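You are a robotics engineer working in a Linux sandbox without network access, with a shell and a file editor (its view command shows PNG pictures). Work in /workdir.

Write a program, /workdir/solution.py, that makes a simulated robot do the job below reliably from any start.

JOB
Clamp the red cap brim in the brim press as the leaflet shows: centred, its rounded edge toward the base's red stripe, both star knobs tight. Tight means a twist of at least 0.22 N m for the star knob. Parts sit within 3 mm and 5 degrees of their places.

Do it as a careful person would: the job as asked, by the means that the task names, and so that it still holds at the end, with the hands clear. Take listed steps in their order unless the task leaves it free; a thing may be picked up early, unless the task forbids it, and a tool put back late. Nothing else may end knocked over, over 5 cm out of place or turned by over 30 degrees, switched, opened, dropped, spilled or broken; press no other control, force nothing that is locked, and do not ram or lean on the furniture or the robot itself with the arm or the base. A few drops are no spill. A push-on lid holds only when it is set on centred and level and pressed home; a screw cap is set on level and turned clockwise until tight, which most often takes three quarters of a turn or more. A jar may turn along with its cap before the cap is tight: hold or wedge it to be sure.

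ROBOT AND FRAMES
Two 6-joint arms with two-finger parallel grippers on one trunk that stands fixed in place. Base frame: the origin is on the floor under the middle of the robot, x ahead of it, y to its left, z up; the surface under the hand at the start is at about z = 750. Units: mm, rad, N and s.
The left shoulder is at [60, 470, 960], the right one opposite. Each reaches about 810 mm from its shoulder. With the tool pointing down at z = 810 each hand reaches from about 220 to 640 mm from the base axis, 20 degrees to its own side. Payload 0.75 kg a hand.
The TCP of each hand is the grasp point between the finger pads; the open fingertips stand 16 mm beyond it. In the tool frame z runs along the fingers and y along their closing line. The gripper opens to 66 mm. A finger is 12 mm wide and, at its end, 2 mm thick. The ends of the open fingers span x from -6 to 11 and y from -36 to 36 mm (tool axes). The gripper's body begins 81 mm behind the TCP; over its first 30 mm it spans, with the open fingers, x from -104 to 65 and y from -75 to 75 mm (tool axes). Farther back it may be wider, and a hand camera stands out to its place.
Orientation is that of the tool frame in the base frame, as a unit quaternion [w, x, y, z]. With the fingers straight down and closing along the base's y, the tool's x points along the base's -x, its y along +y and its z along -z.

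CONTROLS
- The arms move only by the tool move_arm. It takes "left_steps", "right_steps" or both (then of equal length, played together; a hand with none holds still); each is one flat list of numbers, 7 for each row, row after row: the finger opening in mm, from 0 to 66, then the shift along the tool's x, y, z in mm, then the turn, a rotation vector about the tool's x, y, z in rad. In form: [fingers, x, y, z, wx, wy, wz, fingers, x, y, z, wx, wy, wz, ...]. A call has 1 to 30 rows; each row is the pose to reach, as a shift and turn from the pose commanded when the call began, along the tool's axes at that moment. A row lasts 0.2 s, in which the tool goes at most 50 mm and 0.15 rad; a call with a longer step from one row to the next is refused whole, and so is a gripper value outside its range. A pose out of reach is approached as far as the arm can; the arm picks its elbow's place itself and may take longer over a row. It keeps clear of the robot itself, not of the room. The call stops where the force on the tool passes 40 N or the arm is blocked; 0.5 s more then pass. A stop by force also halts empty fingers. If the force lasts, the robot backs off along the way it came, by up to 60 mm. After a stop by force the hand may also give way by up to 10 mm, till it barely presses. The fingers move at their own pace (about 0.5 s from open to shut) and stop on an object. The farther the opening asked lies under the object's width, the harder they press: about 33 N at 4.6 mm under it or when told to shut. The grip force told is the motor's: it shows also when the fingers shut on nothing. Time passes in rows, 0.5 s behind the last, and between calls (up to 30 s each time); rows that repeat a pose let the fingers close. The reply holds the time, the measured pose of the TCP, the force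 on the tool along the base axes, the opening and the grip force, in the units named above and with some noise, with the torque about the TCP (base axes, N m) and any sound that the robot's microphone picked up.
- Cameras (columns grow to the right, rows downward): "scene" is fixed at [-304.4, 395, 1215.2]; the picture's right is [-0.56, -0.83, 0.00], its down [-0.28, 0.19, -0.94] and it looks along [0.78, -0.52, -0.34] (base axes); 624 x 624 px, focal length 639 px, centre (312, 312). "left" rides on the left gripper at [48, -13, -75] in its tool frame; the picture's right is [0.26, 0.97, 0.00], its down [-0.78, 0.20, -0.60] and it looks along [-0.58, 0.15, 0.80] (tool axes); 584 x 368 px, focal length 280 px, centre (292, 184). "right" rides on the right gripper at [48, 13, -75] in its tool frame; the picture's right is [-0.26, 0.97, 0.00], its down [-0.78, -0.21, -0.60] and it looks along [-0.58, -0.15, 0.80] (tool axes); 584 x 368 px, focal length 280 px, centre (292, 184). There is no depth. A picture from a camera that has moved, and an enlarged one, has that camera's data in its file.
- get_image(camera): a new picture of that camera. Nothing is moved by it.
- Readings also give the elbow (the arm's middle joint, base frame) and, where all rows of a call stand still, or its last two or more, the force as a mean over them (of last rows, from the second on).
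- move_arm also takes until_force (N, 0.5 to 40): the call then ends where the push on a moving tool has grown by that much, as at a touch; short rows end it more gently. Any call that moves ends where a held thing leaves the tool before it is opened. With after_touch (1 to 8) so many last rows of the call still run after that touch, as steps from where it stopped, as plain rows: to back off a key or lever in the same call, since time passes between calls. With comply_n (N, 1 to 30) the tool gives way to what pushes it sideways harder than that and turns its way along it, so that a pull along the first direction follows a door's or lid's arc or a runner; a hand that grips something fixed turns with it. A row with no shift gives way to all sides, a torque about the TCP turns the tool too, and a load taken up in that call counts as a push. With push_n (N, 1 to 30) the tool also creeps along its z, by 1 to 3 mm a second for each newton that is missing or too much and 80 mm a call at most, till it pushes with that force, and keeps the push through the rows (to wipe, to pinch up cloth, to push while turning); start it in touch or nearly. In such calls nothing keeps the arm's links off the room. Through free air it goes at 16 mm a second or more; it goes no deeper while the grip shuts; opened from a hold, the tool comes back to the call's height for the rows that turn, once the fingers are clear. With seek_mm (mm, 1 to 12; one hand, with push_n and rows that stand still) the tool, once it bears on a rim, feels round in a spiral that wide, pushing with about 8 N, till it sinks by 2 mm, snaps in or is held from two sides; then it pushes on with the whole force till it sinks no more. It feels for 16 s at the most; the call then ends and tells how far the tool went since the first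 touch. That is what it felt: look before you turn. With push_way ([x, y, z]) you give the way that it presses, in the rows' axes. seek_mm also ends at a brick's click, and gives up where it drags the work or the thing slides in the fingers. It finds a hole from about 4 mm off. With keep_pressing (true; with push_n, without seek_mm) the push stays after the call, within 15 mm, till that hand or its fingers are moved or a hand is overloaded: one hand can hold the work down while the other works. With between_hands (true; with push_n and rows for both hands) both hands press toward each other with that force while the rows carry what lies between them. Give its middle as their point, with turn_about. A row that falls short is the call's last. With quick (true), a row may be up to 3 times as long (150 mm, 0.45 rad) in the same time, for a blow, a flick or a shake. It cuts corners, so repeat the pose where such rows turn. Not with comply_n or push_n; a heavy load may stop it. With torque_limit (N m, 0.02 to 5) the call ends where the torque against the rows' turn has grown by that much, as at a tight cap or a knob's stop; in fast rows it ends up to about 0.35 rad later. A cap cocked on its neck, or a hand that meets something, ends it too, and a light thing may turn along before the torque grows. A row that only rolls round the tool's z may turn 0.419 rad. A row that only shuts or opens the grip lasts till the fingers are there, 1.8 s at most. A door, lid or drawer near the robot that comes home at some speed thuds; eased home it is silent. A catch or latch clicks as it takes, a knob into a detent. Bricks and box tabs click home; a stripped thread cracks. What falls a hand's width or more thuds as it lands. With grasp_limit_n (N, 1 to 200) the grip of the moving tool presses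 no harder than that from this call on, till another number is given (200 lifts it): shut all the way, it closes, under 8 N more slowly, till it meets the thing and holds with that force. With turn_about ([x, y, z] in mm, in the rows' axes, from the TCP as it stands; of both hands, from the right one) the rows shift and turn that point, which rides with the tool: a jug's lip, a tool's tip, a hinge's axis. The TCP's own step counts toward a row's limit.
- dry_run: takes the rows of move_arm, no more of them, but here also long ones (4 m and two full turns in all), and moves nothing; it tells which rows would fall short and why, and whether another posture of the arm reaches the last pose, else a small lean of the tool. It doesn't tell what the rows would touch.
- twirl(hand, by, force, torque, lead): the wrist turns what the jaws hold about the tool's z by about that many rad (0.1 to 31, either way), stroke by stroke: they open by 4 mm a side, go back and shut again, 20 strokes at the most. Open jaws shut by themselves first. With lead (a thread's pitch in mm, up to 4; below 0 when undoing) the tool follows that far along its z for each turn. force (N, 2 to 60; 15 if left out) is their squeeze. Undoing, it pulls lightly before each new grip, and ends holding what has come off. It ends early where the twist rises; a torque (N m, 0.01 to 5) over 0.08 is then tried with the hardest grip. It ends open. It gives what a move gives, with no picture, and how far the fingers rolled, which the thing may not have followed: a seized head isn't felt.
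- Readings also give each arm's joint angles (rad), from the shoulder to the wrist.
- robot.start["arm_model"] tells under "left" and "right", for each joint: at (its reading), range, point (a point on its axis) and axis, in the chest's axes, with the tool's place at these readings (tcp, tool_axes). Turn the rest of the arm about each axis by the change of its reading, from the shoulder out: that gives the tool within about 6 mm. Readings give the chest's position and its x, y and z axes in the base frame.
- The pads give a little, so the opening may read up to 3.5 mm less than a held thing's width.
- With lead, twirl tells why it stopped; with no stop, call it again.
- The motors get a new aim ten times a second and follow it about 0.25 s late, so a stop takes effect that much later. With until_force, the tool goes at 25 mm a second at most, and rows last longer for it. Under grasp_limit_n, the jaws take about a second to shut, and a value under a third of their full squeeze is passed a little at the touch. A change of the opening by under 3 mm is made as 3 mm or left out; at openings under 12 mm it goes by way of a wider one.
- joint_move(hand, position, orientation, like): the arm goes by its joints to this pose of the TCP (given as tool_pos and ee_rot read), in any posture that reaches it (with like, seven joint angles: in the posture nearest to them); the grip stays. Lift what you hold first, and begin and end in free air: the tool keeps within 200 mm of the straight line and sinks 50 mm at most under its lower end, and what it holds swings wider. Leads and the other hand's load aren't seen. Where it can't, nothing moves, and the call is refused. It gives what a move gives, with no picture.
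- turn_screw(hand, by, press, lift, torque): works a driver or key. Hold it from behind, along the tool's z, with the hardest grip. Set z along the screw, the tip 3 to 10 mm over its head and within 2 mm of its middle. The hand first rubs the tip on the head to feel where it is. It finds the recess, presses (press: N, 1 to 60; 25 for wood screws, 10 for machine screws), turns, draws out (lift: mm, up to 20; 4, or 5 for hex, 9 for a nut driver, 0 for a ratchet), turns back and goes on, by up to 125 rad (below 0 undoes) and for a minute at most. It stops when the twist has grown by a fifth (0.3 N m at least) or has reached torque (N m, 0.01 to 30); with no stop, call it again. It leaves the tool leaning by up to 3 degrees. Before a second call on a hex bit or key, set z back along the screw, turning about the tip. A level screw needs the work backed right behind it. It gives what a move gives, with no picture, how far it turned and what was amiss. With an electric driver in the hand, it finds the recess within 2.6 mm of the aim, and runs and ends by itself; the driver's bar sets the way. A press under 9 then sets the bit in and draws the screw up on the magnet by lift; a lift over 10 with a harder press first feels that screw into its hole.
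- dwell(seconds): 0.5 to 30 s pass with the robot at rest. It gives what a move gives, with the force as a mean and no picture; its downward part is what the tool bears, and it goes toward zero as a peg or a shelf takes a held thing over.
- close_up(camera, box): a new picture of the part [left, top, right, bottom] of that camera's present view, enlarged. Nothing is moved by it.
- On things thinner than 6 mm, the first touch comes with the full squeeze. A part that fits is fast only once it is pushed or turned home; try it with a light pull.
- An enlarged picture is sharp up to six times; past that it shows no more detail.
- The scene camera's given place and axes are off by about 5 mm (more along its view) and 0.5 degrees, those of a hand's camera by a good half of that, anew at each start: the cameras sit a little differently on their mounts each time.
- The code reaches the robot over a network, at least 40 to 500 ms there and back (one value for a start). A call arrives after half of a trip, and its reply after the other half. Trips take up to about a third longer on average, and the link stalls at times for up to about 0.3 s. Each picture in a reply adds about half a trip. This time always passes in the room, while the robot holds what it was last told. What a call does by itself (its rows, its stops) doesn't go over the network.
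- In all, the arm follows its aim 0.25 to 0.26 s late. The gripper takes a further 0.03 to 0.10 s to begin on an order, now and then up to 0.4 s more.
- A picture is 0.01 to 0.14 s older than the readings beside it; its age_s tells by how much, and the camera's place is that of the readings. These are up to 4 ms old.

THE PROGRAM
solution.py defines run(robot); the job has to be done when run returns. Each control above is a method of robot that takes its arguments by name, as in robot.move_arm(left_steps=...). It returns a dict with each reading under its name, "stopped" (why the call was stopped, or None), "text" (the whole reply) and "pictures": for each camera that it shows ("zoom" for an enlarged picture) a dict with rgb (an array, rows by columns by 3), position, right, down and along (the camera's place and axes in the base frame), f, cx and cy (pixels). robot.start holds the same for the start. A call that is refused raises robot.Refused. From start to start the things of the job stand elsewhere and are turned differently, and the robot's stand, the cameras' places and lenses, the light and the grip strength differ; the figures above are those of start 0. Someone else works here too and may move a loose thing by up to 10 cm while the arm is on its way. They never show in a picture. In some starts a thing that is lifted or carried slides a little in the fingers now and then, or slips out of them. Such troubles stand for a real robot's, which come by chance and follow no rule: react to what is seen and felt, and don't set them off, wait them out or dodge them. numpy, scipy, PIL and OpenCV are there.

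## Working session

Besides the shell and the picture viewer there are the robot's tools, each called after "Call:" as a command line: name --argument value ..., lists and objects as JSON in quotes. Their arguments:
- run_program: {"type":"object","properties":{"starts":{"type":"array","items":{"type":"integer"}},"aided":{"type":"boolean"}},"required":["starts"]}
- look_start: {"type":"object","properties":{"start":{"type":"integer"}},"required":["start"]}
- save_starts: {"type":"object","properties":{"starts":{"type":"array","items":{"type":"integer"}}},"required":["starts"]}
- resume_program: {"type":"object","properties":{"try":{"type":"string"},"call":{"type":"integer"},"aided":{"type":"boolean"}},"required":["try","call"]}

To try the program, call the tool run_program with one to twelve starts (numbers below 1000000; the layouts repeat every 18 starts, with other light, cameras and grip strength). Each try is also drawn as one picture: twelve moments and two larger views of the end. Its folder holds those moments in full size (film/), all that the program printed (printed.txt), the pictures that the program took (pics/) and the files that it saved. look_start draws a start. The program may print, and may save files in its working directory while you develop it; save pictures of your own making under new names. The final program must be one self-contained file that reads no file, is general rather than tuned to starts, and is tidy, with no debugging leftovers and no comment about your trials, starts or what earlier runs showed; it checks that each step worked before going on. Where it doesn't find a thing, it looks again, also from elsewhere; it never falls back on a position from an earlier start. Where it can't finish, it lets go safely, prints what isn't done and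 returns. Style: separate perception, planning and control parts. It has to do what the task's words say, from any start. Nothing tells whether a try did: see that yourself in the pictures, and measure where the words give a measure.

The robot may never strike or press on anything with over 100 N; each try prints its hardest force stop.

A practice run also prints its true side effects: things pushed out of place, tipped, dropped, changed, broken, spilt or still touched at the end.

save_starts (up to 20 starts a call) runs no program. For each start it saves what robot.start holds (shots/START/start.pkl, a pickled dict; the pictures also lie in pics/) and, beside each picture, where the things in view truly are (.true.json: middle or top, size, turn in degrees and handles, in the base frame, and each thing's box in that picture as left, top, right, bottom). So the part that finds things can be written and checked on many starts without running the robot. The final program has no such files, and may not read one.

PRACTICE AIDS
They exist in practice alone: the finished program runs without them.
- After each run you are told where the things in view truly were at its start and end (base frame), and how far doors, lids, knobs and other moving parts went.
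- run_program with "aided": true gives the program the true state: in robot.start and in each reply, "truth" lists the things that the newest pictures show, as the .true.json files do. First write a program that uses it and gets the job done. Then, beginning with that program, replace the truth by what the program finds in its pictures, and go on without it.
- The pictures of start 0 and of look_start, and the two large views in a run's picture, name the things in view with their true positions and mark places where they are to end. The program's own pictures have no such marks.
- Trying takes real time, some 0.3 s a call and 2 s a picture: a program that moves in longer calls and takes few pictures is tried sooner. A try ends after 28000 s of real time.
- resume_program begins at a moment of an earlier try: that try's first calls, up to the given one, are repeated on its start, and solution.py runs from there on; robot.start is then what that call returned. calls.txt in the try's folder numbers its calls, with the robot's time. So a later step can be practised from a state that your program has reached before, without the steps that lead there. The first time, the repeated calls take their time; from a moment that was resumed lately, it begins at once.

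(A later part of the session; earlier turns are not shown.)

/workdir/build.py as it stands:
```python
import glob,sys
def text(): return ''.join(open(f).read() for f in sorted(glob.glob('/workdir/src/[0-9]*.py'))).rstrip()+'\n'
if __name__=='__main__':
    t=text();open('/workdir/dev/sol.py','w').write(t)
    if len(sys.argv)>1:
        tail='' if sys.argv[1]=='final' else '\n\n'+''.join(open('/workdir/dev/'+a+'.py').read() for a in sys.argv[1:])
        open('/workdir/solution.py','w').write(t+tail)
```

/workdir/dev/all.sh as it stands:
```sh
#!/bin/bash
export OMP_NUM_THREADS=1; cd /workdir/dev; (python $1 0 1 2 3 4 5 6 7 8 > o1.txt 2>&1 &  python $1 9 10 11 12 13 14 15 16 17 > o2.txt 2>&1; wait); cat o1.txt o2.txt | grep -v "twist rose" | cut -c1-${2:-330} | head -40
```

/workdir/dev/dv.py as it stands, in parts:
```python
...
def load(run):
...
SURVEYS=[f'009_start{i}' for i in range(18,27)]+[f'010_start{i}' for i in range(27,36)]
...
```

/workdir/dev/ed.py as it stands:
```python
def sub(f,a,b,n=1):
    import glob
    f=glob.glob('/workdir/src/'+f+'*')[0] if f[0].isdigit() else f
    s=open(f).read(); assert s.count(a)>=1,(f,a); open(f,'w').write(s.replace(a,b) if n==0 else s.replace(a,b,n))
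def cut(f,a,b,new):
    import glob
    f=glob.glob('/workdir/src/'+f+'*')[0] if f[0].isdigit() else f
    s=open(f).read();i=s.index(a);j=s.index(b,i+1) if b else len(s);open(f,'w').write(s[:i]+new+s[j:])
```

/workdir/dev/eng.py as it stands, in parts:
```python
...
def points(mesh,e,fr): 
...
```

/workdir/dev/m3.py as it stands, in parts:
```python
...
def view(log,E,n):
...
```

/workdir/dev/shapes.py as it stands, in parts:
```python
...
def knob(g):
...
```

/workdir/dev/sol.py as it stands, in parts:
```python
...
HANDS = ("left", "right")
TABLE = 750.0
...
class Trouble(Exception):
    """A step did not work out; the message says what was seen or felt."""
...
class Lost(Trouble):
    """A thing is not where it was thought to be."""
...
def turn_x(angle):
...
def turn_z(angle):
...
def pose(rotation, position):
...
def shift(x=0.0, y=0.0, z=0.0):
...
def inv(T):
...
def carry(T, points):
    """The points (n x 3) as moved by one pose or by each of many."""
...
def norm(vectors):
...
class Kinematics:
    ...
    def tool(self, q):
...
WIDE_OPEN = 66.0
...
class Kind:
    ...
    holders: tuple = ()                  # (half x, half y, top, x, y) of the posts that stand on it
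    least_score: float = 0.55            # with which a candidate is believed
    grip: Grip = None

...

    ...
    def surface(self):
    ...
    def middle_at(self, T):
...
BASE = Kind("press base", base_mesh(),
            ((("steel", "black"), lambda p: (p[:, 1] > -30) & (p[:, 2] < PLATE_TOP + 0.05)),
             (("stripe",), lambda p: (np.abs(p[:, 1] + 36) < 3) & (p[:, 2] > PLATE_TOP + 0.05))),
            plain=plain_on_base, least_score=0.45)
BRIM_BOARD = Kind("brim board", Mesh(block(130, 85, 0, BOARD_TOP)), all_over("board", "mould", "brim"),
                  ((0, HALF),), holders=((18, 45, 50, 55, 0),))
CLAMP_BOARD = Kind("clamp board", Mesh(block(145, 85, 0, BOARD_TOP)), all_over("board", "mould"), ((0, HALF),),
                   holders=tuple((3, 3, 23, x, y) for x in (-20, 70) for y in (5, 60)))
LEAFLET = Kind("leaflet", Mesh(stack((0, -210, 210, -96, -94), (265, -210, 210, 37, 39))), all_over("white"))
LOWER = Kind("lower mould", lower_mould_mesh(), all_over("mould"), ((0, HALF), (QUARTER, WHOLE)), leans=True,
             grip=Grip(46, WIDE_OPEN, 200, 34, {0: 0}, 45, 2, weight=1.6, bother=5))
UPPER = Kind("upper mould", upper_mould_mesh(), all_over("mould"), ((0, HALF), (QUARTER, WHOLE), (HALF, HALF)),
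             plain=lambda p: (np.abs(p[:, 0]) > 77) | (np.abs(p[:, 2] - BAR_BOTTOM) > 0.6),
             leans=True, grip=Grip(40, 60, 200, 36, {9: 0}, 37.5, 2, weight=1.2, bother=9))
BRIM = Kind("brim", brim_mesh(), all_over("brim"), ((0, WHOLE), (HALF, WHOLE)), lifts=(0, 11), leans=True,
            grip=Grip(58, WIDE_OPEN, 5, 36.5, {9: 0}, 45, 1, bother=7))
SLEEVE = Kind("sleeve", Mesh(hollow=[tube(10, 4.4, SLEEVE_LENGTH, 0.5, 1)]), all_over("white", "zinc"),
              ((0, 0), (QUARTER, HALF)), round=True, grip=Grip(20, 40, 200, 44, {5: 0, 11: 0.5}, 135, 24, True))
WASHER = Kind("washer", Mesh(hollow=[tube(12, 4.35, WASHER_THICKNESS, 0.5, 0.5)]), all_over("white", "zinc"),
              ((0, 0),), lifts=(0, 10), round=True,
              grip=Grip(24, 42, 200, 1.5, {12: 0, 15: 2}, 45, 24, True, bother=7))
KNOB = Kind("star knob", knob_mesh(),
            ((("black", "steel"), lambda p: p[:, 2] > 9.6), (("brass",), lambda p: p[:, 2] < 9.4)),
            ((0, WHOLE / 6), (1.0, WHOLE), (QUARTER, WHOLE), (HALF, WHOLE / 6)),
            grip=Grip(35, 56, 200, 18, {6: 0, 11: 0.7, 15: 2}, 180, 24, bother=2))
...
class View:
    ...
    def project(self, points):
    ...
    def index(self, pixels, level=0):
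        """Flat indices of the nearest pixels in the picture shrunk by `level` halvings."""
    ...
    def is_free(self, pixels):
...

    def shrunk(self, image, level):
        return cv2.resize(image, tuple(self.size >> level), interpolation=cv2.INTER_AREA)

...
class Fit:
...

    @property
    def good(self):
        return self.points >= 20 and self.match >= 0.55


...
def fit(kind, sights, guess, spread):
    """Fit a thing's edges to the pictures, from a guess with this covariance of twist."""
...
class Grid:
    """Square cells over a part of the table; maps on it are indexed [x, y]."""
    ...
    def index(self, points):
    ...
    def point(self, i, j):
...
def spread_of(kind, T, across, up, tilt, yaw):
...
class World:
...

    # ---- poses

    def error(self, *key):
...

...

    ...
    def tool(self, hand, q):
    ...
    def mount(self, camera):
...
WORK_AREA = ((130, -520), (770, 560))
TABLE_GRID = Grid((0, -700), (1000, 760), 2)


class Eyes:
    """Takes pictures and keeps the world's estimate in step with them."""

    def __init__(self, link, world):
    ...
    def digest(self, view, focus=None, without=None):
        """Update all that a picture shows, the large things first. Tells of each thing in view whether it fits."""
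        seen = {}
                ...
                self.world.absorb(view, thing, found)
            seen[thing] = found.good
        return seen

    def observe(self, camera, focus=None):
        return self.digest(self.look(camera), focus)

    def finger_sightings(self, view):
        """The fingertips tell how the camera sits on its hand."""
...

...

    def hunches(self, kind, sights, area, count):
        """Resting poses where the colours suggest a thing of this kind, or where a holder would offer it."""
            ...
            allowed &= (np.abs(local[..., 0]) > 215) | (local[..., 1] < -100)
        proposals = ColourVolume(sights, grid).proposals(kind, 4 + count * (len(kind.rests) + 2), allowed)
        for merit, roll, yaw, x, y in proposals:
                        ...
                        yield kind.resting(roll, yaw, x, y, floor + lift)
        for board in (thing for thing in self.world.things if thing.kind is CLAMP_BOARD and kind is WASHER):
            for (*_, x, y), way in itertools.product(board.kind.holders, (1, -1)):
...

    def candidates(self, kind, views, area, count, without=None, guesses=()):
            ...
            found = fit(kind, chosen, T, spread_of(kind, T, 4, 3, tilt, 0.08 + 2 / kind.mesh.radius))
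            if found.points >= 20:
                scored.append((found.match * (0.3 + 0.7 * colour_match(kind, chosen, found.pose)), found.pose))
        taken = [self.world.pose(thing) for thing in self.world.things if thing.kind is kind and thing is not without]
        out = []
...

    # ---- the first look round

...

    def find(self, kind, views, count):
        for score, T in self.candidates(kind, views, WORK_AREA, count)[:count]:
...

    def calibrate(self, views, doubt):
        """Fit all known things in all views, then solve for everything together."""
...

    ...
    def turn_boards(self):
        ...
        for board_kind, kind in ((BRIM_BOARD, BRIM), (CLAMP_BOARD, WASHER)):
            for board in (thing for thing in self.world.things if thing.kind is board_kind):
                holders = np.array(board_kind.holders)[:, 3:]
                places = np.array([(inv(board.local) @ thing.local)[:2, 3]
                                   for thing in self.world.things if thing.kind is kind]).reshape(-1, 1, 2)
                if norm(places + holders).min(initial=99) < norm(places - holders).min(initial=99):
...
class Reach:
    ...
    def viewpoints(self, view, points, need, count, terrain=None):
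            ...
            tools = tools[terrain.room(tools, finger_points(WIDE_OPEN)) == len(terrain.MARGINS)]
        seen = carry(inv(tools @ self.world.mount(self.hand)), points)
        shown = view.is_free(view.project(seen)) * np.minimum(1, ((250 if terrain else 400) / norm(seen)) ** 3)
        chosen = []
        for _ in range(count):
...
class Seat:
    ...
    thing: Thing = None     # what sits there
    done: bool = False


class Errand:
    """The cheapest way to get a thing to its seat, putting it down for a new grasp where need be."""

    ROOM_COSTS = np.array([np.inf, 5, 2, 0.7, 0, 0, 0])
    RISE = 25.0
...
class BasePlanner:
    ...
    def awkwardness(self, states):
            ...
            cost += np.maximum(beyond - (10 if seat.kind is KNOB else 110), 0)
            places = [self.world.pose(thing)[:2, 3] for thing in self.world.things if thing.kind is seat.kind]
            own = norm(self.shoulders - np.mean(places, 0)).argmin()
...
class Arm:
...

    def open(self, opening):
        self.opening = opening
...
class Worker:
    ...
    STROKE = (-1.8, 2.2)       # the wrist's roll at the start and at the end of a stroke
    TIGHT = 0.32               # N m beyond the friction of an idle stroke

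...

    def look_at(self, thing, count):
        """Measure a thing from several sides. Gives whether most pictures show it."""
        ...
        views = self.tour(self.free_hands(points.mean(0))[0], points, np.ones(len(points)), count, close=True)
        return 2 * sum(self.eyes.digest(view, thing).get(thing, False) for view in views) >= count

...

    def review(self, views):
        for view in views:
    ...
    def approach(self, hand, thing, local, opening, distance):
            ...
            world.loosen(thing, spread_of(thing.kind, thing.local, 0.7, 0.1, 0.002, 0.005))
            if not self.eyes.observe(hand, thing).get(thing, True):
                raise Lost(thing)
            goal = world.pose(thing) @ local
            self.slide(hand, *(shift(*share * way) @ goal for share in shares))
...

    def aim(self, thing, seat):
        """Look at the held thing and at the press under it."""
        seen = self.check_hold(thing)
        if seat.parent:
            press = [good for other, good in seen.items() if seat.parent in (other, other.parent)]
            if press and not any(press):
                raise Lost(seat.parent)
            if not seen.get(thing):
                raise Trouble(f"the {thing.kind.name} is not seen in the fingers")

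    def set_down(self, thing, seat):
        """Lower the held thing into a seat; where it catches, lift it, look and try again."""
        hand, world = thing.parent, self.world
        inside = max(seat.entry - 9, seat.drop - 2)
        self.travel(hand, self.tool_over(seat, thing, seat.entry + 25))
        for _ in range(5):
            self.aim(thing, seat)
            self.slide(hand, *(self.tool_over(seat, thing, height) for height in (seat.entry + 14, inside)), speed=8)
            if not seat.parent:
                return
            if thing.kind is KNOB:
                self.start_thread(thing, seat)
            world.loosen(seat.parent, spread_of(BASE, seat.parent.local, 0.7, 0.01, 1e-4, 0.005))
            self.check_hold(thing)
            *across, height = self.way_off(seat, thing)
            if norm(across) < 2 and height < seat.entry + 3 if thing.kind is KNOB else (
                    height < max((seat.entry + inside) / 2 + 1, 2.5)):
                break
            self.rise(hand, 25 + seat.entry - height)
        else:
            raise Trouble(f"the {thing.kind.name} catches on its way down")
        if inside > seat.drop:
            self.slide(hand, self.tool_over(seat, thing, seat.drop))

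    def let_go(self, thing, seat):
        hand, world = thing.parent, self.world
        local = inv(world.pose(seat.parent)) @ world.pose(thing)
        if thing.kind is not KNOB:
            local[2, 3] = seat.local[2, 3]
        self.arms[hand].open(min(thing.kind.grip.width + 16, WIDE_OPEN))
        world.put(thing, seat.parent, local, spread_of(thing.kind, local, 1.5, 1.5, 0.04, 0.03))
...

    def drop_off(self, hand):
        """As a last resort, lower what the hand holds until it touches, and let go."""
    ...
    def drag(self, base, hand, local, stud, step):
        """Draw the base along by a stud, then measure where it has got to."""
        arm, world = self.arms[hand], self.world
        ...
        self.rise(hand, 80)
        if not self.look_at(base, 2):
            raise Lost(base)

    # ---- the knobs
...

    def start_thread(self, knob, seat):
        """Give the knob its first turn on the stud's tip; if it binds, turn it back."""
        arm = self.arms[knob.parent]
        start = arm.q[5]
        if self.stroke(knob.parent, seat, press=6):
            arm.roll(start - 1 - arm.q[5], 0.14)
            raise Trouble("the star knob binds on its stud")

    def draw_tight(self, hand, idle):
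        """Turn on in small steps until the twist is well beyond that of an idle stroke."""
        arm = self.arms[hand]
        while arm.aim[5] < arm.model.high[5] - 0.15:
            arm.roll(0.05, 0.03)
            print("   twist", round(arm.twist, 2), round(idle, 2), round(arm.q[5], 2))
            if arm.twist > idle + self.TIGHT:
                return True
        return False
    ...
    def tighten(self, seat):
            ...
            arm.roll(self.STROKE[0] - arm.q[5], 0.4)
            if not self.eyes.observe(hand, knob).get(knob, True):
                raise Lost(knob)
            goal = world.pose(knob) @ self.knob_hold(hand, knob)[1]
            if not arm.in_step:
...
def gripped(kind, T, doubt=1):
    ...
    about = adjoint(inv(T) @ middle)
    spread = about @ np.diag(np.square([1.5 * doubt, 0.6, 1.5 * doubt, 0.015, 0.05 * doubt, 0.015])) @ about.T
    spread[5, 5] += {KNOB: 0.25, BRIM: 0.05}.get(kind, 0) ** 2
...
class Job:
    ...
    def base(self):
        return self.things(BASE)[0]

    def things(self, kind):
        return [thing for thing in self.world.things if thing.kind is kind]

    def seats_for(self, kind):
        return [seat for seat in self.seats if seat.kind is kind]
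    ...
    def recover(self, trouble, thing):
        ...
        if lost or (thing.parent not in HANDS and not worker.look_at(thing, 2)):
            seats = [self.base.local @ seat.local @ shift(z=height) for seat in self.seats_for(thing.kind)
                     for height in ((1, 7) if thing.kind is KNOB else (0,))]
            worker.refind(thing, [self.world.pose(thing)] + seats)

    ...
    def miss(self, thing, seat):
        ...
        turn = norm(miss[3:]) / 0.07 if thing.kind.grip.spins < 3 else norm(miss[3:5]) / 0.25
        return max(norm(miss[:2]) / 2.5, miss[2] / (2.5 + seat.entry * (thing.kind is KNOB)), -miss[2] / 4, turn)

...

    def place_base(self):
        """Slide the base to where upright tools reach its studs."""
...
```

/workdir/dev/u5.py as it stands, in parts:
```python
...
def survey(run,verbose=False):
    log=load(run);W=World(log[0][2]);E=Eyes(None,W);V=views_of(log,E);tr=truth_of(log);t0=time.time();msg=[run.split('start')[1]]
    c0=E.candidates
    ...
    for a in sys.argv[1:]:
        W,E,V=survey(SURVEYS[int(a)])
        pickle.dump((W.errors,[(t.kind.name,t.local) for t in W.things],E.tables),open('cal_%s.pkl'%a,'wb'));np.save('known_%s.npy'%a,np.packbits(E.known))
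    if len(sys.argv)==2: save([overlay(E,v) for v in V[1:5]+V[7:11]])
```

```bash
cd /workdir; cat > /tmp/e.py <<'E'
import sys; sys.path.insert(0,'/workdir/dev')
from ed import *
# --- views
sub('30','''    def shrunk(self, image, level):''','''    def shows(self, points, near):
        """How well the picture shows these points in the camera's axes; best up to the distance `near`."""
        return self.is_free(self.project(points)) * np.minimum(1, (near / norm(points)) ** 3)

    def shrunk(self, image, level):''')
sub('50','''        seen = carry(inv(tools @ self.world.mount(self.hand)), points)
        shown = view.is_free(view.project(seen)) * np.minimum(1, ((250 if terrain else 400) / norm(seen)) ** 3)
''','''        shown = view.shows(carry(inv(tools @ self.world.mount(self.hand)), points), 250 if terrain else 400)
''')
sub('30','''    @property
    def good(self):
        return self.points >= 20 and self.match >= 0.55
''','''    @property
    def good(self):
        return self.points >= 20 and self.match >= 0.55
''')
# --- eyes
sub('40','''TABLE_GRID = Grid((0, -700), (1000, 760), 2)
''','''TABLE_GRID = Grid((0, -700), (1000, 760), 2)


def area_round(point, radius):
    return np.clip([point[:2] - radius, point[:2] + radius], *WORK_AREA)
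''')
sub('40','''the large things first. Tells of each thing in view whether it fits."""''','''the large things first. Gives the fit of each thing in view."""''')
sub('40','seen[thing] = found.good','seen[thing] = found')
cut('40','    def hunches(','        proposals = ColourVolume','''    def coverage(self, views, points):
        """How many good pictures there are of each point."""
        return sum((view.shows(carry(inv(self.world.camera(view)), points), 250) for view in views),
                   np.zeros(len(points)))

    def off_leaflet(self, points):
        """Which points lie clear of the leaflet, whose drawings look like the things."""
        clear = np.ones(points.shape[:-1], bool)
        for leaflet in self.world.all(LEAFLET):
            local = carry(inv(self.world.pose(leaflet)), points)
            clear &= (np.abs(local[..., 0]) > 215) | (local[..., 1] < -102)
        return clear

    def hunches(self, kind, sights, area, count):
        """Resting poses where the colours suggest a thing of this kind, or where a holder would offer it."""
        grid = Grid(*area, 4 if kind.mesh.radius < 50 else 6)
        allowed = self.off_leaflet(np.dstack([grid.point(*np.indices(grid.shape)), np.full(grid.shape, TABLE)]))
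''')
sub('40','''        for board in (thing for thing in self.world.things if thing.kind is CLAMP_BOARD and kind is WASHER):''','''        for board in self.world.all(CLAMP_BOARD) if kind is WASHER else ():''')
sub('40','''            if found.points >= 20:
                scored''','''            if found.points >= 20 and self.off_leaflet(kind.middle_at(found.pose)[None])[0]:
                scored''')
cut('40','        taken = [self.world.pose','    # ---- the first look','''        taken = [thing.kind.middle_at(self.world.pose(thing)) for thing in self.world.things if thing is not without
                 and (thing.kind is kind or (not thing.parent and max(thing.kind.mesh.radius, kind.mesh.radius) < 50))]
        out = []
        for score, T in sorted(scored, key=lambda entry: -entry[0]):
            if all(norm((kind.middle_at(T) - other)[:2]) > 16 for other in taken):
                out.append((score, T))
                taken.append(kind.middle_at(T))
        return out

''')
cut('40','    def find(self, kind','    def calibrate','''    def home(self, kind):
        """Where a kind of thing is first looked for: at its board, and the base between the boards."""
        brim, clamp = (self.world.all(board)[0].local[:3, 3] for board in (BRIM_BOARD, CLAMP_BOARD))
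        return (brim + clamp) / 2 if kind is BASE else brim if kind in (LOWER, BRIM) else clamp

    def find(self, kind, views, count):
        for score, T in self.candidates(kind, views, area_round(self.home(kind), 270), count)[:count]:
            if score > kind.sure_score:
                self.world.add(kind, *found_at(kind, T))

''')
sub('40','''            for board in (thing for thing in self.world.things if thing.kind is board_kind):''','''            for board in self.world.all(board_kind):''')
sub('40','''                places = np.array([(inv(board.local) @ thing.local)[:2, 3]
                                   for thing in self.world.things if thing.kind is kind]).reshape(-1, 1, 2)''','''                places = np.reshape([(inv(board.local) @ thing.local)[:2, 3] for thing in self.world.all(kind)], (-1, 1, 2))''')
sub('35','''    # ---- poses
''','''    def all(self, kind):
        return [thing for thing in self.things if thing.kind is kind]

    # ---- poses
''')
sub('25','least_score: float = 0.55            # with which a candidate is believed','sure_score: float = 0.66             # with which a candidate is believed at once')
sub('25','least_score=0.45','sure_score=0.55')
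sub('50','places = [self.world.pose(thing)[:2, 3] for thing in self.world.things if thing.kind is seat.kind]','places = [self.world.pose(thing)[:2, 3] for thing in self.world.all(seat.kind)]')
sub('/workdir/dev/u5.py','log=load(run);','log=load(run);log=log[:next((i for i,e in enumerate(log) if i>30 and run[1]=="2" and sum(x[0]=="get_image" for x in log[:i])==17),999)];')
sub('/workdir/dev/u5.py','''        W,E,V=survey(SURVEYS[int(a)])
''','''        if len(a)>2: survey(a);continue
        W,E,V=survey(SURVEYS[int(a)])
''')
E
python /tmp/e.py; python build.py; cd dev; export OMP_NUM_THREADS=1; (python u5.py 021_start55 021_start56 021_start57 > o1.txt 2>&1 & python u5.py 021_start58 021_start59 021_start60 > o2.txt 2>&1; wait); cat o1.txt o2.txt | cut -c1-260; ./all.sh u5.py 260
```

```text
55 pre 67/38 bri 92 low 86/30 upp 95/31 sta 88/81/15 sle 93/82/32 was 94/92/41 34s 13 []
56 pre 72/28 bri 85 low 94/12 upp 92/33 sta 87/83/26 sle 96/93/35 was 97/92/19 32s 13 []
57 pre 73/34 bri 94 low 94/16 upp 81/32 sta 77/72/15 sle 93/93/40 was 97/83/14 34s 13 []
58 pre 59/3 bri 95 low 76/17 upp 86/39 sta 84/14/13 sle 87/81/31 was 99/95/7 33s 12 []
59 pre 71/17 bri 94 low 84/30 upp 86/49 sta 85/81/20 sle 92/88/38 was 93/93/23 32s 13 []
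60 pre 52/29 bri 93 low 77/11 upp 82/25 sta 75/74/15 sle 94/80/37 was 91/87/10 32s 12 []
18 pre 66/35 bri 94 low 80/13 upp 81/29 sta 85/85/19 sle 92/87/34 was 89/82/6 27s 13 []
19 pre 36/34 bri 90 low 86/22 upp 66/34 sta 86/72/31 sle 87/79/34 was 86/82/47 23s 12 []
20 pre 72/33 bri 66 low 95/15 upp 92/39 sta 85/80/20 sle 94/90/36 was 97/95/14 25s 13 []
21 pre 62/37 bri 89 low 89/19 upp 77/32 sta 84/63/21 sle 91/87/40 was 93/90/21 25s 12 []
22 pre 69/35 bri 34 low 79/26 upp 78/34 sta 82/28/11 sle 88/87/20 was 98/97/11 25s 11 []
23 pre 59/19 bri 91 low 84/28 upp 81/40 sta 87/80/23 sle 95/86/52 was 95/94/25 26s 13 [('leaflet', [-8.0, -30.0], 0, 0, 1017, [750.0, 1015.0])]
24 pre 55/25 bri 91 low 69/18 upp 80/27 sta 78/63/21 sle 77/73/43 was 88/82/19 25s 12 []
25 pre 77/13 bri 92/17 low 88/17 upp 69/39 sta 79/73/17 sle 93/90/34 was 93/91/18 26s 13 []
26 pre 82/32 bri 94/23 low 98/13 upp 76/36 sta 86/77/27 sle 82/66/42 was 98/95/44 29s 13 []
27 pre 45/5 bri 72 low 89/12 upp 62/36 sta 72/19/19 sle 62/62/18 was 94/92/20 25s 8 []
28 pre 73/28 bri 96 low 80/17 upp 87/29 sta 87/78/19 sle 92/77/40 was 97/90/37 26s 13 []
29 pre 69/16 bri 64/20 low 37/37 upp 76/27 sta 80/78/22 sle 81/65/57 was 91/86/18 23s 10 []
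30 pre 88/35 bri 92 low 91/19 upp 87/40 sta 87/80/25 sle 93/85/52 was 96/94/21 25s 13 []
31 pre 78/27 bri 93 low 95/10 upp 85/31 sta 88/83/19 sle 94/83/71 was 92/91/24 27s 13 []
32 pre 68/16 bri 94 low 93/6 upp 88/29 sta 82/75/26 sle 89/78/37 was 92/88/12 25s 13 []
33 pre 51/16 bri 92 low 79/19 upp 84/35 sta 91/81/23 sle 91/83/21 was 93/92/5 25s 12 []
34 pre 60/27 bri 93 low 84/7 upp 72/29 sta 77/75/16 sle 91/90/36 was 89/87/16 29s 13 []
35 pre 84/34 bri 89 low 90/14 upp 91/27 sta 84/78/33 sle 96/90/54 was 95/95/34 28s 13 []
```

```bash
cd /workdir; cat > /tmp/e.py <<'E'
import sys; sys.path.insert(0,'/workdir/dev')
from ed import *
sub('25','sure_score=0.55','sure_score=0.5')
sub('50','''    done: bool = False

''','''    done: bool = False

    @property
    def on_stud(self):
        return self.parent is not None and self.kind not in (LOWER, BRIM)

''')
sub('60','''    def open(self, opening):''','''    def seek(self):
        """Press down lightly and feel round for a hole."""
        with suppress(Stopped):
            self.send(np.tile(self.aim, (2, 1)), push_n=5, seek_mm=5, push_way=(-self.tool[2, :3]).tolist())
            self.aim, self.in_step = self.q + self.lag(self.q, 0), False

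    def open(self, opening):''')
cut('65','        return 2 * sum(self.eyes.digest','    def review(','''        fits = [self.eyes.digest(view, thing).get(thing) for view in views]
        return 2 * sum(found.good for found in fits if found) >= count

    def search(self, kind, around, stages, without=None, guesses=(), views=()):
        """Find a thing, first near a point, then farther out. Gives its pose and the views.

        Each stage looks where the pictures so far show least, then closely at the best doubtful candidate.
        """
        eyes, views, examined = self.eyes, list(views), []

        def look(hand, points, need, count, close):
            for view in self.tour(hand, points, need, count, close):
                eyes.digest(view, without=without)
                views.append(view)

        for radius, concession in stages:
            (x0, y0), (x1, y1) = area = area_round(around, radius)
            points = np.mgrid[x0:x1:14j, y0:y1:14j, TABLE + 20:TABLE + 21].reshape(3, -1).T
            for hand in self.free_hands(around)[:1 + (radius > 300)]:
                look(hand, points, 0.1 ** eyes.coverage(views, points), 3, radius < 300)
            for again in (True, False):
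                found = eyes.candidates(kind, views, area, 2, without, [*guesses, *examined])
                if found and found[0][0] > kind.sure_score - concession:
                    return found[0][1], views
                fresh = [T for _, T in found if all(norm((T - other)[:3, 3]) > 30 for other in examined)]
                if not (again and fresh):
                    break
                examined.append(fresh[0])
                points = carry(fresh[0], kind.surface[0][::8])
                look(self.free_hands(points[0])[0], points, np.ones(len(points)), 2, True)
        raise Trouble(f"the {kind.name} is nowhere to be seen")

    def find(self, kind, views):
        """Search for a thing that these views did not show for sure."""
        T, more = self.search(kind, self.eyes.home(kind), self.SEARCH[2:], views=views)
        self.world.add(kind, *found_at(kind, T))
        self.review(more[len(views):])

    def refind(self, thing, guesses):
        """Search for a thing round the place where it was last."""
        T, views = self.search(thing.kind, thing.kind.middle_at(self.world.pose(thing)), self.SEARCH, thing, guesses)
        self.world.put(thing, None, *found_at(thing.kind, T))
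        self.review(views)

''')
sub('65','''    TIGHT = 0.32 ''','''    SEARCH = ((130, 0), (130, 0.05), (250, 0.05), (250, 0.1), (700, 0.15))   # radius, concession on the score
    TIGHT = 0.32 ''')
sub('65','''            if not self.eyes.observe(hand, thing).get(thing, True):
                raise Lost(thing)
            goal = world.pose(thing) @ local''','''            self.glance(hand, thing)
            goal = world.pose(thing) @ local''')
sub('65','''            if not self.eyes.observe(hand, knob).get(knob, True):
                raise Lost(knob)
''','''            self.glance(hand, knob)
''')
sub('65','''    def look_at(self, thing, count):''','''    def glance(self, hand, thing):
        """Take a picture from where the hand is. Gives whether the thing is in view; if so, it has to fit."""
        found = self.eyes.digest(self.eyes.look(hand), thing).get(thing)
        if found and not found.good:
            raise Lost(thing)
        return bool(found)

    def look_at(self, thing, count):''')
cut('40','    def observe(','    def finger_sightings','')
cut('65','    def aim(self','    def drop_off','''    def aim(self, thing, seat):
        """Look at the held thing and at the press under it."""
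        seen = self.check_hold(thing)
        if seat.parent:
            press = [found for other, found in seen.items() if seat.parent in (other, other.parent)]
            if sum(found.points for found in press) > 100 and max(found.match for found in press) < 0.5:
                raise Lost(seat.parent)
            if thing not in seen or not seen[thing].good:
                raise Trouble(f"the {thing.kind.name} is not seen in the fingers")

    def enter(self, thing, seat, feeling):
        """Lower the held thing into the mouth of its seat, if need be feeling for it. Gives whether it went in."""
        hand = thing.parent
        inside = max(seat.entry - 9, seat.drop - 2)
        heights = (seat.entry + 14, seat.entry + 3 if feeling else inside)
        self.slide(hand, *(self.tool_over(seat, thing, height) for height in heights), speed=8)
        if feeling:
            self.arms[hand].seek()
        if not seat.parent:
            return True
        self.world.loosen(seat.parent, spread_of(BASE, seat.parent.local, 1.0, 0.01, 1e-4, 0.008))
        if thing.kind is KNOB:
            return self.start_thread(thing, seat)
        found = self.check_hold(thing).get(thing)
        level = abs(self.world.pose(thing)[2, 2]) > np.cos(0.25)
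        return (not found or found.good) and level and self.way_off(seat, thing)[2] < max((seat.entry + inside) / 2 + 1, 2.5)

    def set_down(self, thing, seat):
        """Lower the held thing into a seat; where it catches, lift it, look and try again."""
        hand = thing.parent
        for attempt in range(5):
            self.travel(hand, self.tool_over(seat, thing, seat.entry + 25))
            self.aim(thing, seat)
            if self.enter(thing, seat, feeling=attempt > 0 and thing.kind in (SLEEVE, UPPER)):
                break
            self.rise(hand, 25 + seat.entry - self.way_off(seat, thing)[2])
        else:
            raise Trouble(f"the {thing.kind.name} catches on its way down")
        if thing.kind is not KNOB and self.way_off(seat, thing)[2] > seat.drop + 3:
            self.slide(hand, self.tool_over(seat, thing, seat.drop))

    def let_go(self, thing, seat):
        """Open the fingers, rise, and see that the thing has stayed. A stud leaves it little play."""
        hand, world = thing.parent, self.world
        local = inv(world.pose(seat.parent)) @ world.pose(thing)
        if thing.kind is not KNOB:
            local[2, 3] = seat.local[2, 3]
        if seat.on_stud:
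            local[:2, 3] = seat.local[:2, 3]
        self.arms[hand].open(min(thing.kind.grip.width + 16, WIDE_OPEN))
        world.put(thing, seat.parent, local, spread_of(thing.kind, local, 0.5 if seat.on_stud else 1.5, 1.5, 0.04, 0.03))
        self.rise(hand, 45)
        with suppress(Lost):
            if self.glance(hand, thing):
                return
        if not self.look_at(thing, 2):
            raise Lost(thing)

''')
sub('65','''        """Draw the base along by a stud, then measure where it has got to."""''','''        """Draw the base along by a stud, then find where it has got to."""''')
sub('65','''        if not self.look_at(base, 2):
            raise Lost(base)
''','''        self.refind(base, [base.local])
''')
cut('65','    def start_thread','    def draw_tight','''    def start_thread(self, knob, seat):
        """Give the knob its first turn on the stud's tip. Gives whether it then stands a light pull."""
        hand, arm = knob.parent, self.arms[knob.parent]
        roll = arm.q[5]
        if self.stroke(hand, seat, press=6):
            arm.roll(roll - 1 - arm.q[5], 0.14)
            raise Trouble("the star knob binds on its stud")
        start = arm.tool
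        for height in (9, 14):
            self.slide(hand, shift(z=height) @ start, speed=8)
            if (arm.tool - start)[2, 3] < height - 5.5:
                arm.relax()
                return True
        return False

''')
sub('65','''    spread = about @ np.diag(np.square([1.5 * doubt, 0.6, 1.5 * doubt, 0.015, 0.05 * doubt, 0.015])) @ about.T''',
'''    pivot = (0.07 if kind is WASHER else 0.05) * doubt
    spread = about @ np.diag(np.square([1.5 * doubt, 0.6, 1.5 * doubt, 0.015, pivot, 0.015])) @ about.T''')
sub('25','''((0, 0),), lifts=(0, 10), round=True,''','''((0, 0),), lifts=(0, 10), round=True, leans=True,''')
# --- job
cut('70','    def things(self, kind):','    def seats_for','')
sub('70','self.things(','self.world.all(',0)
sub('70','''        return max(norm(miss[:2]) / 2.5, miss[2] / (2.5 + seat.entry * (thing.kind is KNOB)), -miss[2] / 4, turn)''',
'''        across, up = (4, {KNOB: 12, SLEEVE: 8}.get(thing.kind, 4)) if seat.on_stud else (2.5, 2.5)
        return max(norm(miss[:2]) / across, miss[2] / up, -miss[2] / 5, turn)''')
cut('70','        boards = [self.world.all(kind)[0]','    def place_base','''        boards, between = [eyes.home(BRIM), eyes.home(KNOB)], eyes.home(BASE)
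        for hand in reversed(HANDS):
            own = min(boards, key=lambda place: norm(place - worker.reaches[hand].shoulder))
            views += worker.tour(hand, points, 2 * near(*own[:2], 190, 130) + near(*between[:2], 190, 100), 4)
        eyes.find_all(views)
        if not self.world.all(BASE):
            worker.find(BASE, views)
        for seat in self.seats:
            seat.parent = self.base
            if len(self.world.all(seat.kind)) < len(self.seats_for(seat.kind)):
                worker.find(seat.kind, views)
            seat.thing = self.world.all(seat.kind)[self.seats_for(seat.kind).index(seat)]

''')
sub('70','''            seats = [self.base.local @ seat.local @ shift(z=height) for seat in self.seats_for(thing.kind)
                     for height in ((1, 7) if thing.kind is KNOB else (0,))]
            worker.refind(thing, [self.world.pose(thing)] + seats)''','''            ways = {KNOB: shift(z=[1, 7]), WASHER: [shift(), *turn_z(np.arange(6)) @ shift(z=7) @ turn_x(0.55)]}
            seats = [self.base.local @ seat.local @ way for seat in self.seats_for(thing.kind)
                     for way in ways.get(thing.kind, [shift()])]
            worker.refind(thing, [self.world.pose(thing)] + seats)''')
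E
python /tmp/e.py; python build.py; cat dev/mock.py | head -80
```

```text
"""whole job on an ideal arm, perception stubbed: python mock.py layouts.."""
import sys,os,pickle,time,glob,numpy as np,cv2
sys.path.insert(0,'/workdir');import build
os.makedirs('/tmp/mock%d'%os.getpid(),exist_ok=True);os.chdir('/tmp/mock%d'%os.getpid())
__name__='run_path'
exec(compile(build.text()+open('/workdir/dev/log.py').read()+open('/workdir/dev/x_job.py').read(),'sol','exec'))
class Mock:
    class Refused(Exception): pass
    def __init__(s,start):
        s.start=start;s.K={h:Kinematics(start,h) for h in HANDS};s.aim={h:s.K[h].read(start) for h in HANDS};s.q=dict(s.aim);s.op={h:66 for h in HANDS};s.t=0;s.strokes=0
    def reply(s,**k):
        r=dict(clock=s.t,stopped=None,text='',pictures={},**k)
        for h in HANDS: r.update({h+'_joint angles':s.K[h].as_read(s.q[h]),h+'_tool_pos':s.K[h].tool(s.q[h])[:3,3],h+'_opening':s.op[h],h+'_ft_force':[0,0,0],h+'_wrist_torque':[0,0,.6]})
        return r
    def joint_move(s,hand,position,orientation,like):
        s.aim[hand]=s.q[hand]=s.K[hand].solve(pose(Rotation.from_quat(np.roll(orientation,-1)).as_matrix(),position));return s.reply()
    def move_arm(s,**k):
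        for h in HANDS:
            if h+'_steps' in k:
                R=np.reshape(k[h+'_steps'],(-1,7));T=nudge(R[:,1:]);d=offset(np.concatenate([np.eye(4)[None],T[:-1]]),T)
                assert np.isfinite(R).all()
                if len(R)>30 or norm(d[:,:3]).max()>50 or (norm(d[:,3:])>np.where(norm(d[:,:5])<1e-3,.419,.15)).any(): raise s.Refused('step %.0f %.2f'%(norm(d[:,:3]).max(),norm(d[:,3:]).max()))
                Q=s.K[h].solve(s.K[h].tool(s.aim[h])@T);Q=np.vstack([s.aim[h],Q]);s.aim[h]=Q[-1];s.strokes+='torque_limit' in k;arm=s.job.worker.arms[h];s.t+=.2*len(R)+.7
                if _goal[0] is not None: s.q[h]=_goal[0]
                else: s.q[h]=s.q[h]+(Q[-1]-Q[0])*np.eye(6)[5]
                if R[-1,0]>0: s.op[h]=R[-1,0]
                elif not arm.held and s.op[h]>9:
                    t=min([t for t in s.job.world.things if t.kind.grip],key=lambda t:norm(t.kind.middle_at(s.job.world.pose(t))-arm.tool[:3,3]))
                    s.op[h]=t.kind.grip.width-1.5 if norm(t.kind.middle_at(s.job.world.pose(t))-arm.tool[:3,3])<32 else 6
        return dict(s.reply(),stopped='tight' if 'torque_limit' in k and s.strokes%4==0 and not arm.held else None)
    def twirl(s,**k): return dict(s.reply(),stopped='tight',text='twist rose')
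    def dwell(s,**k): return s.reply()
_goal=[None]
def _w(n):
    f=getattr(Arm,n)
    def g(s,path,*a,**k):
        _goal[0]=path[-1]
        try: f(s,path,*a,**k)
        finally: _goal[0]=None
    setattr(Arm,n,g)
_w('follow');_w('float_through')
def _tighten(s,seat):
    s.stand_on_stud(seat.thing,seat,0);c=min(s.knob_hold(h,seat.thing)[0] for h in HANDS);msg.append('T%.1f'%c);return True
Worker.tighten=_tighten
def print(*a,**k):
    if str(a[0]).startswith('Trouble') and '!'+a[0][9:50] not in msg: msg.append('!'+a[0][9:50])
SURVEYS=[f'009_start{i}' for i in range(18,27)]+[f'010_start{i}' for i in range(27,36)]
_pics=[0]
def _count(s,c): _pics[0]+=1
Eyes.look=_count;Eyes.digest=lambda s,v,*a,**k:{t:True for t in s.world.things};Eyes.measure=lambda s,v,t,*a:Fit(np.eye(4),match=1.)
if os.environ.get('DBG'): exec(open('/workdir/dev/dbg.py').read())
for i in sys.argv[1:]:
    start=pickle.load(open('/workdir/runs/'+SURVEYS[int(i)]+'/log.pkl','rb'))[0][2]
    for c,p in start['pictures'].items(): p['rgb']=np.zeros((368,584,3),'uint8')
    M=Mock(start);robot=_R[0]=Log(M);job=M.job=Job(robot);W=job.world;t0=time.time();_pics[0]=0
    W.errors,things,_=pickle.load(open(f'/workdir/dev/cal_{i}.pkl','rb'))
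    for n,T in things: W.add(_KINDS[n],T,np.eye(6)*1e-4)
    job.eyes.known=np.unpackbits(np.load(f'/workdir/dev/known_{i}.npy'))[:np.prod(TABLE_GRID.shape)].reshape(TABLE_GRID.shape)>0
    job.worker.begin();Job.survey=lambda s:None
    for seat in job.seats: seat.parent=job.base;seat.thing=job.things(seat.kind)[job.seats_for(seat.kind).index(seat)]
    msg=[];f0=Worker.let_go;d0=Worker.drag
    def lg(s,t,seat):
        msg.append(t.kind.name.split()[-1 if t.kind is KNOB else 0][:3]+t.parent[0].upper()+'%d'%np.degrees(np.arccos(-s.arms[t.parent].tool[2,2]))+('' if seat.parent else '*'));W.put(t,t.parent,inv(s.arms[t.parent].tool)@shift(z=7*(t.kind is KNOB and bool(seat.parent)))@W.pose(seat.parent)@seat.local,np.eye(6));f0(s,t,seat)
    def dg(s,b,h,*a): d0(s,b,h,*a);st=state_of(W.pose(b));msg.append('D'+h[0]+('(%.0f,%.0f,%.0f)'%(st[0],st[1],np.degrees(st[2])) if os.environ.get('DBG') else ''))
    Worker.let_go,Worker.drag=lg,dg
    try: job.work();job.leave()
    except Exception as e: msg.append('!! '+(repr(e)+' '+' '.join(f.name for f in _tb.extract_tb(e.__traceback__)[2:]) if isinstance(e,Trouble) else _tb.format_exc()[-300:].replace("\n"," ")))
    Worker.let_go,Worker.drag=f0,d0
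    _print(i,*msg,'| %d calls %d pics %.0fs cpu %.0fs'%(len(robot.log),_pics[0],M.t,time.time()-t0),flush=True)
_U(open(glob.glob('ck_*')[0],'rb')).load()
os.system('cp trace.txt /tmp/trace.txt; rm -r /tmp/mock%d'%os.getpid())
```

```bash
cd /workdir && ls && ls src dev && wc -l src/*
```

```text
build.py
dev
mont.py
pics
runs
shots
solution.py
src
src_bak_ctx4
start0
v
dev:
G.json
__pycache__
all.sh
an1.py
ba.py
cal_0.pkl
cal_1.pkl
cal_10.pkl
cal_11.pkl
cal_12.pkl
cal_13.pkl
cal_14.pkl
cal_15.pkl
cal_16.pkl
cal_17.pkl
cal_2.pkl
cal_3.pkl
cal_4.pkl
cal_5.pkl
cal_6.pkl
cal_7.pkl
cal_8.pkl
cal_9.pkl
cams.pkl
colours.pkl
dbg.py
dv.py
ed.py
eng.py
f1.py
f2.py
f3.py
f4.py
f5.py
init.pkl
kin.py
known_0.npy
known_1.npy
known_10.npy
known_11.npy
known_12.npy
known_13.npy
known_14.npy
known_15.npy
known_16.npy
known_17.npy
known_2.npy
known_3.npy
known_4.npy
known_5.npy
known_6.npy
known_7.npy
known_8.npy
known_9.npy
log.py
m1.py
m2.py
m3.py
m4.py
m5.py
m6.py
mock.py
mon.sh
o1.txt
o2.txt
ob.py
raw.py
rep.py
resume.txt
shapes.py
sol.py
st_0.pkl
st_1.pkl
st_10.pkl
st_11.pkl
st_12.pkl
st_13.pkl
st_14.pkl
st_15.pkl
st_16.pkl
st_17.pkl
st_2.pkl
st_3.pkl
st_4.pkl
st_5.pkl
st_6.pkl
st_7.pkl
st_8.pkl
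st_9.pkl
state.pkl
t1.py
t2.py
t3.py
t4.py
t5.py
t6.py
t7.py
tru.py
u1.py
u10.py
u11.py
u2.py
u3.py
u4.py
u5.py
u6.py
u7.py
u8.py
u9.py
w1.py
w2.py
w3.py
w4.py
x_fine.py
x_ins.py
x_job.py
x_ramp.py
x_survey.py

src:
00_head.py
10_geometry.py
20_shapes.py
25_kinds.py
28_colour.py
30_vision.py
35_world.py
40_eyes.py
50_planning.py
60_control.py
65_skills.py
70_job.py
    42 src/00_head.py
   187 src/10_geometry.py
   131 src/20_shapes.py
   116 src/25_kinds.py
    49 src/28_colour.py
   367 src/30_vision.py
   195 src/35_world.py
   293 src/40_eyes.py
   369 src/50_planning.py
   135 src/60_control.py
   404 src/65_skills.py
   228 src/70_job.py
  2516 total
```

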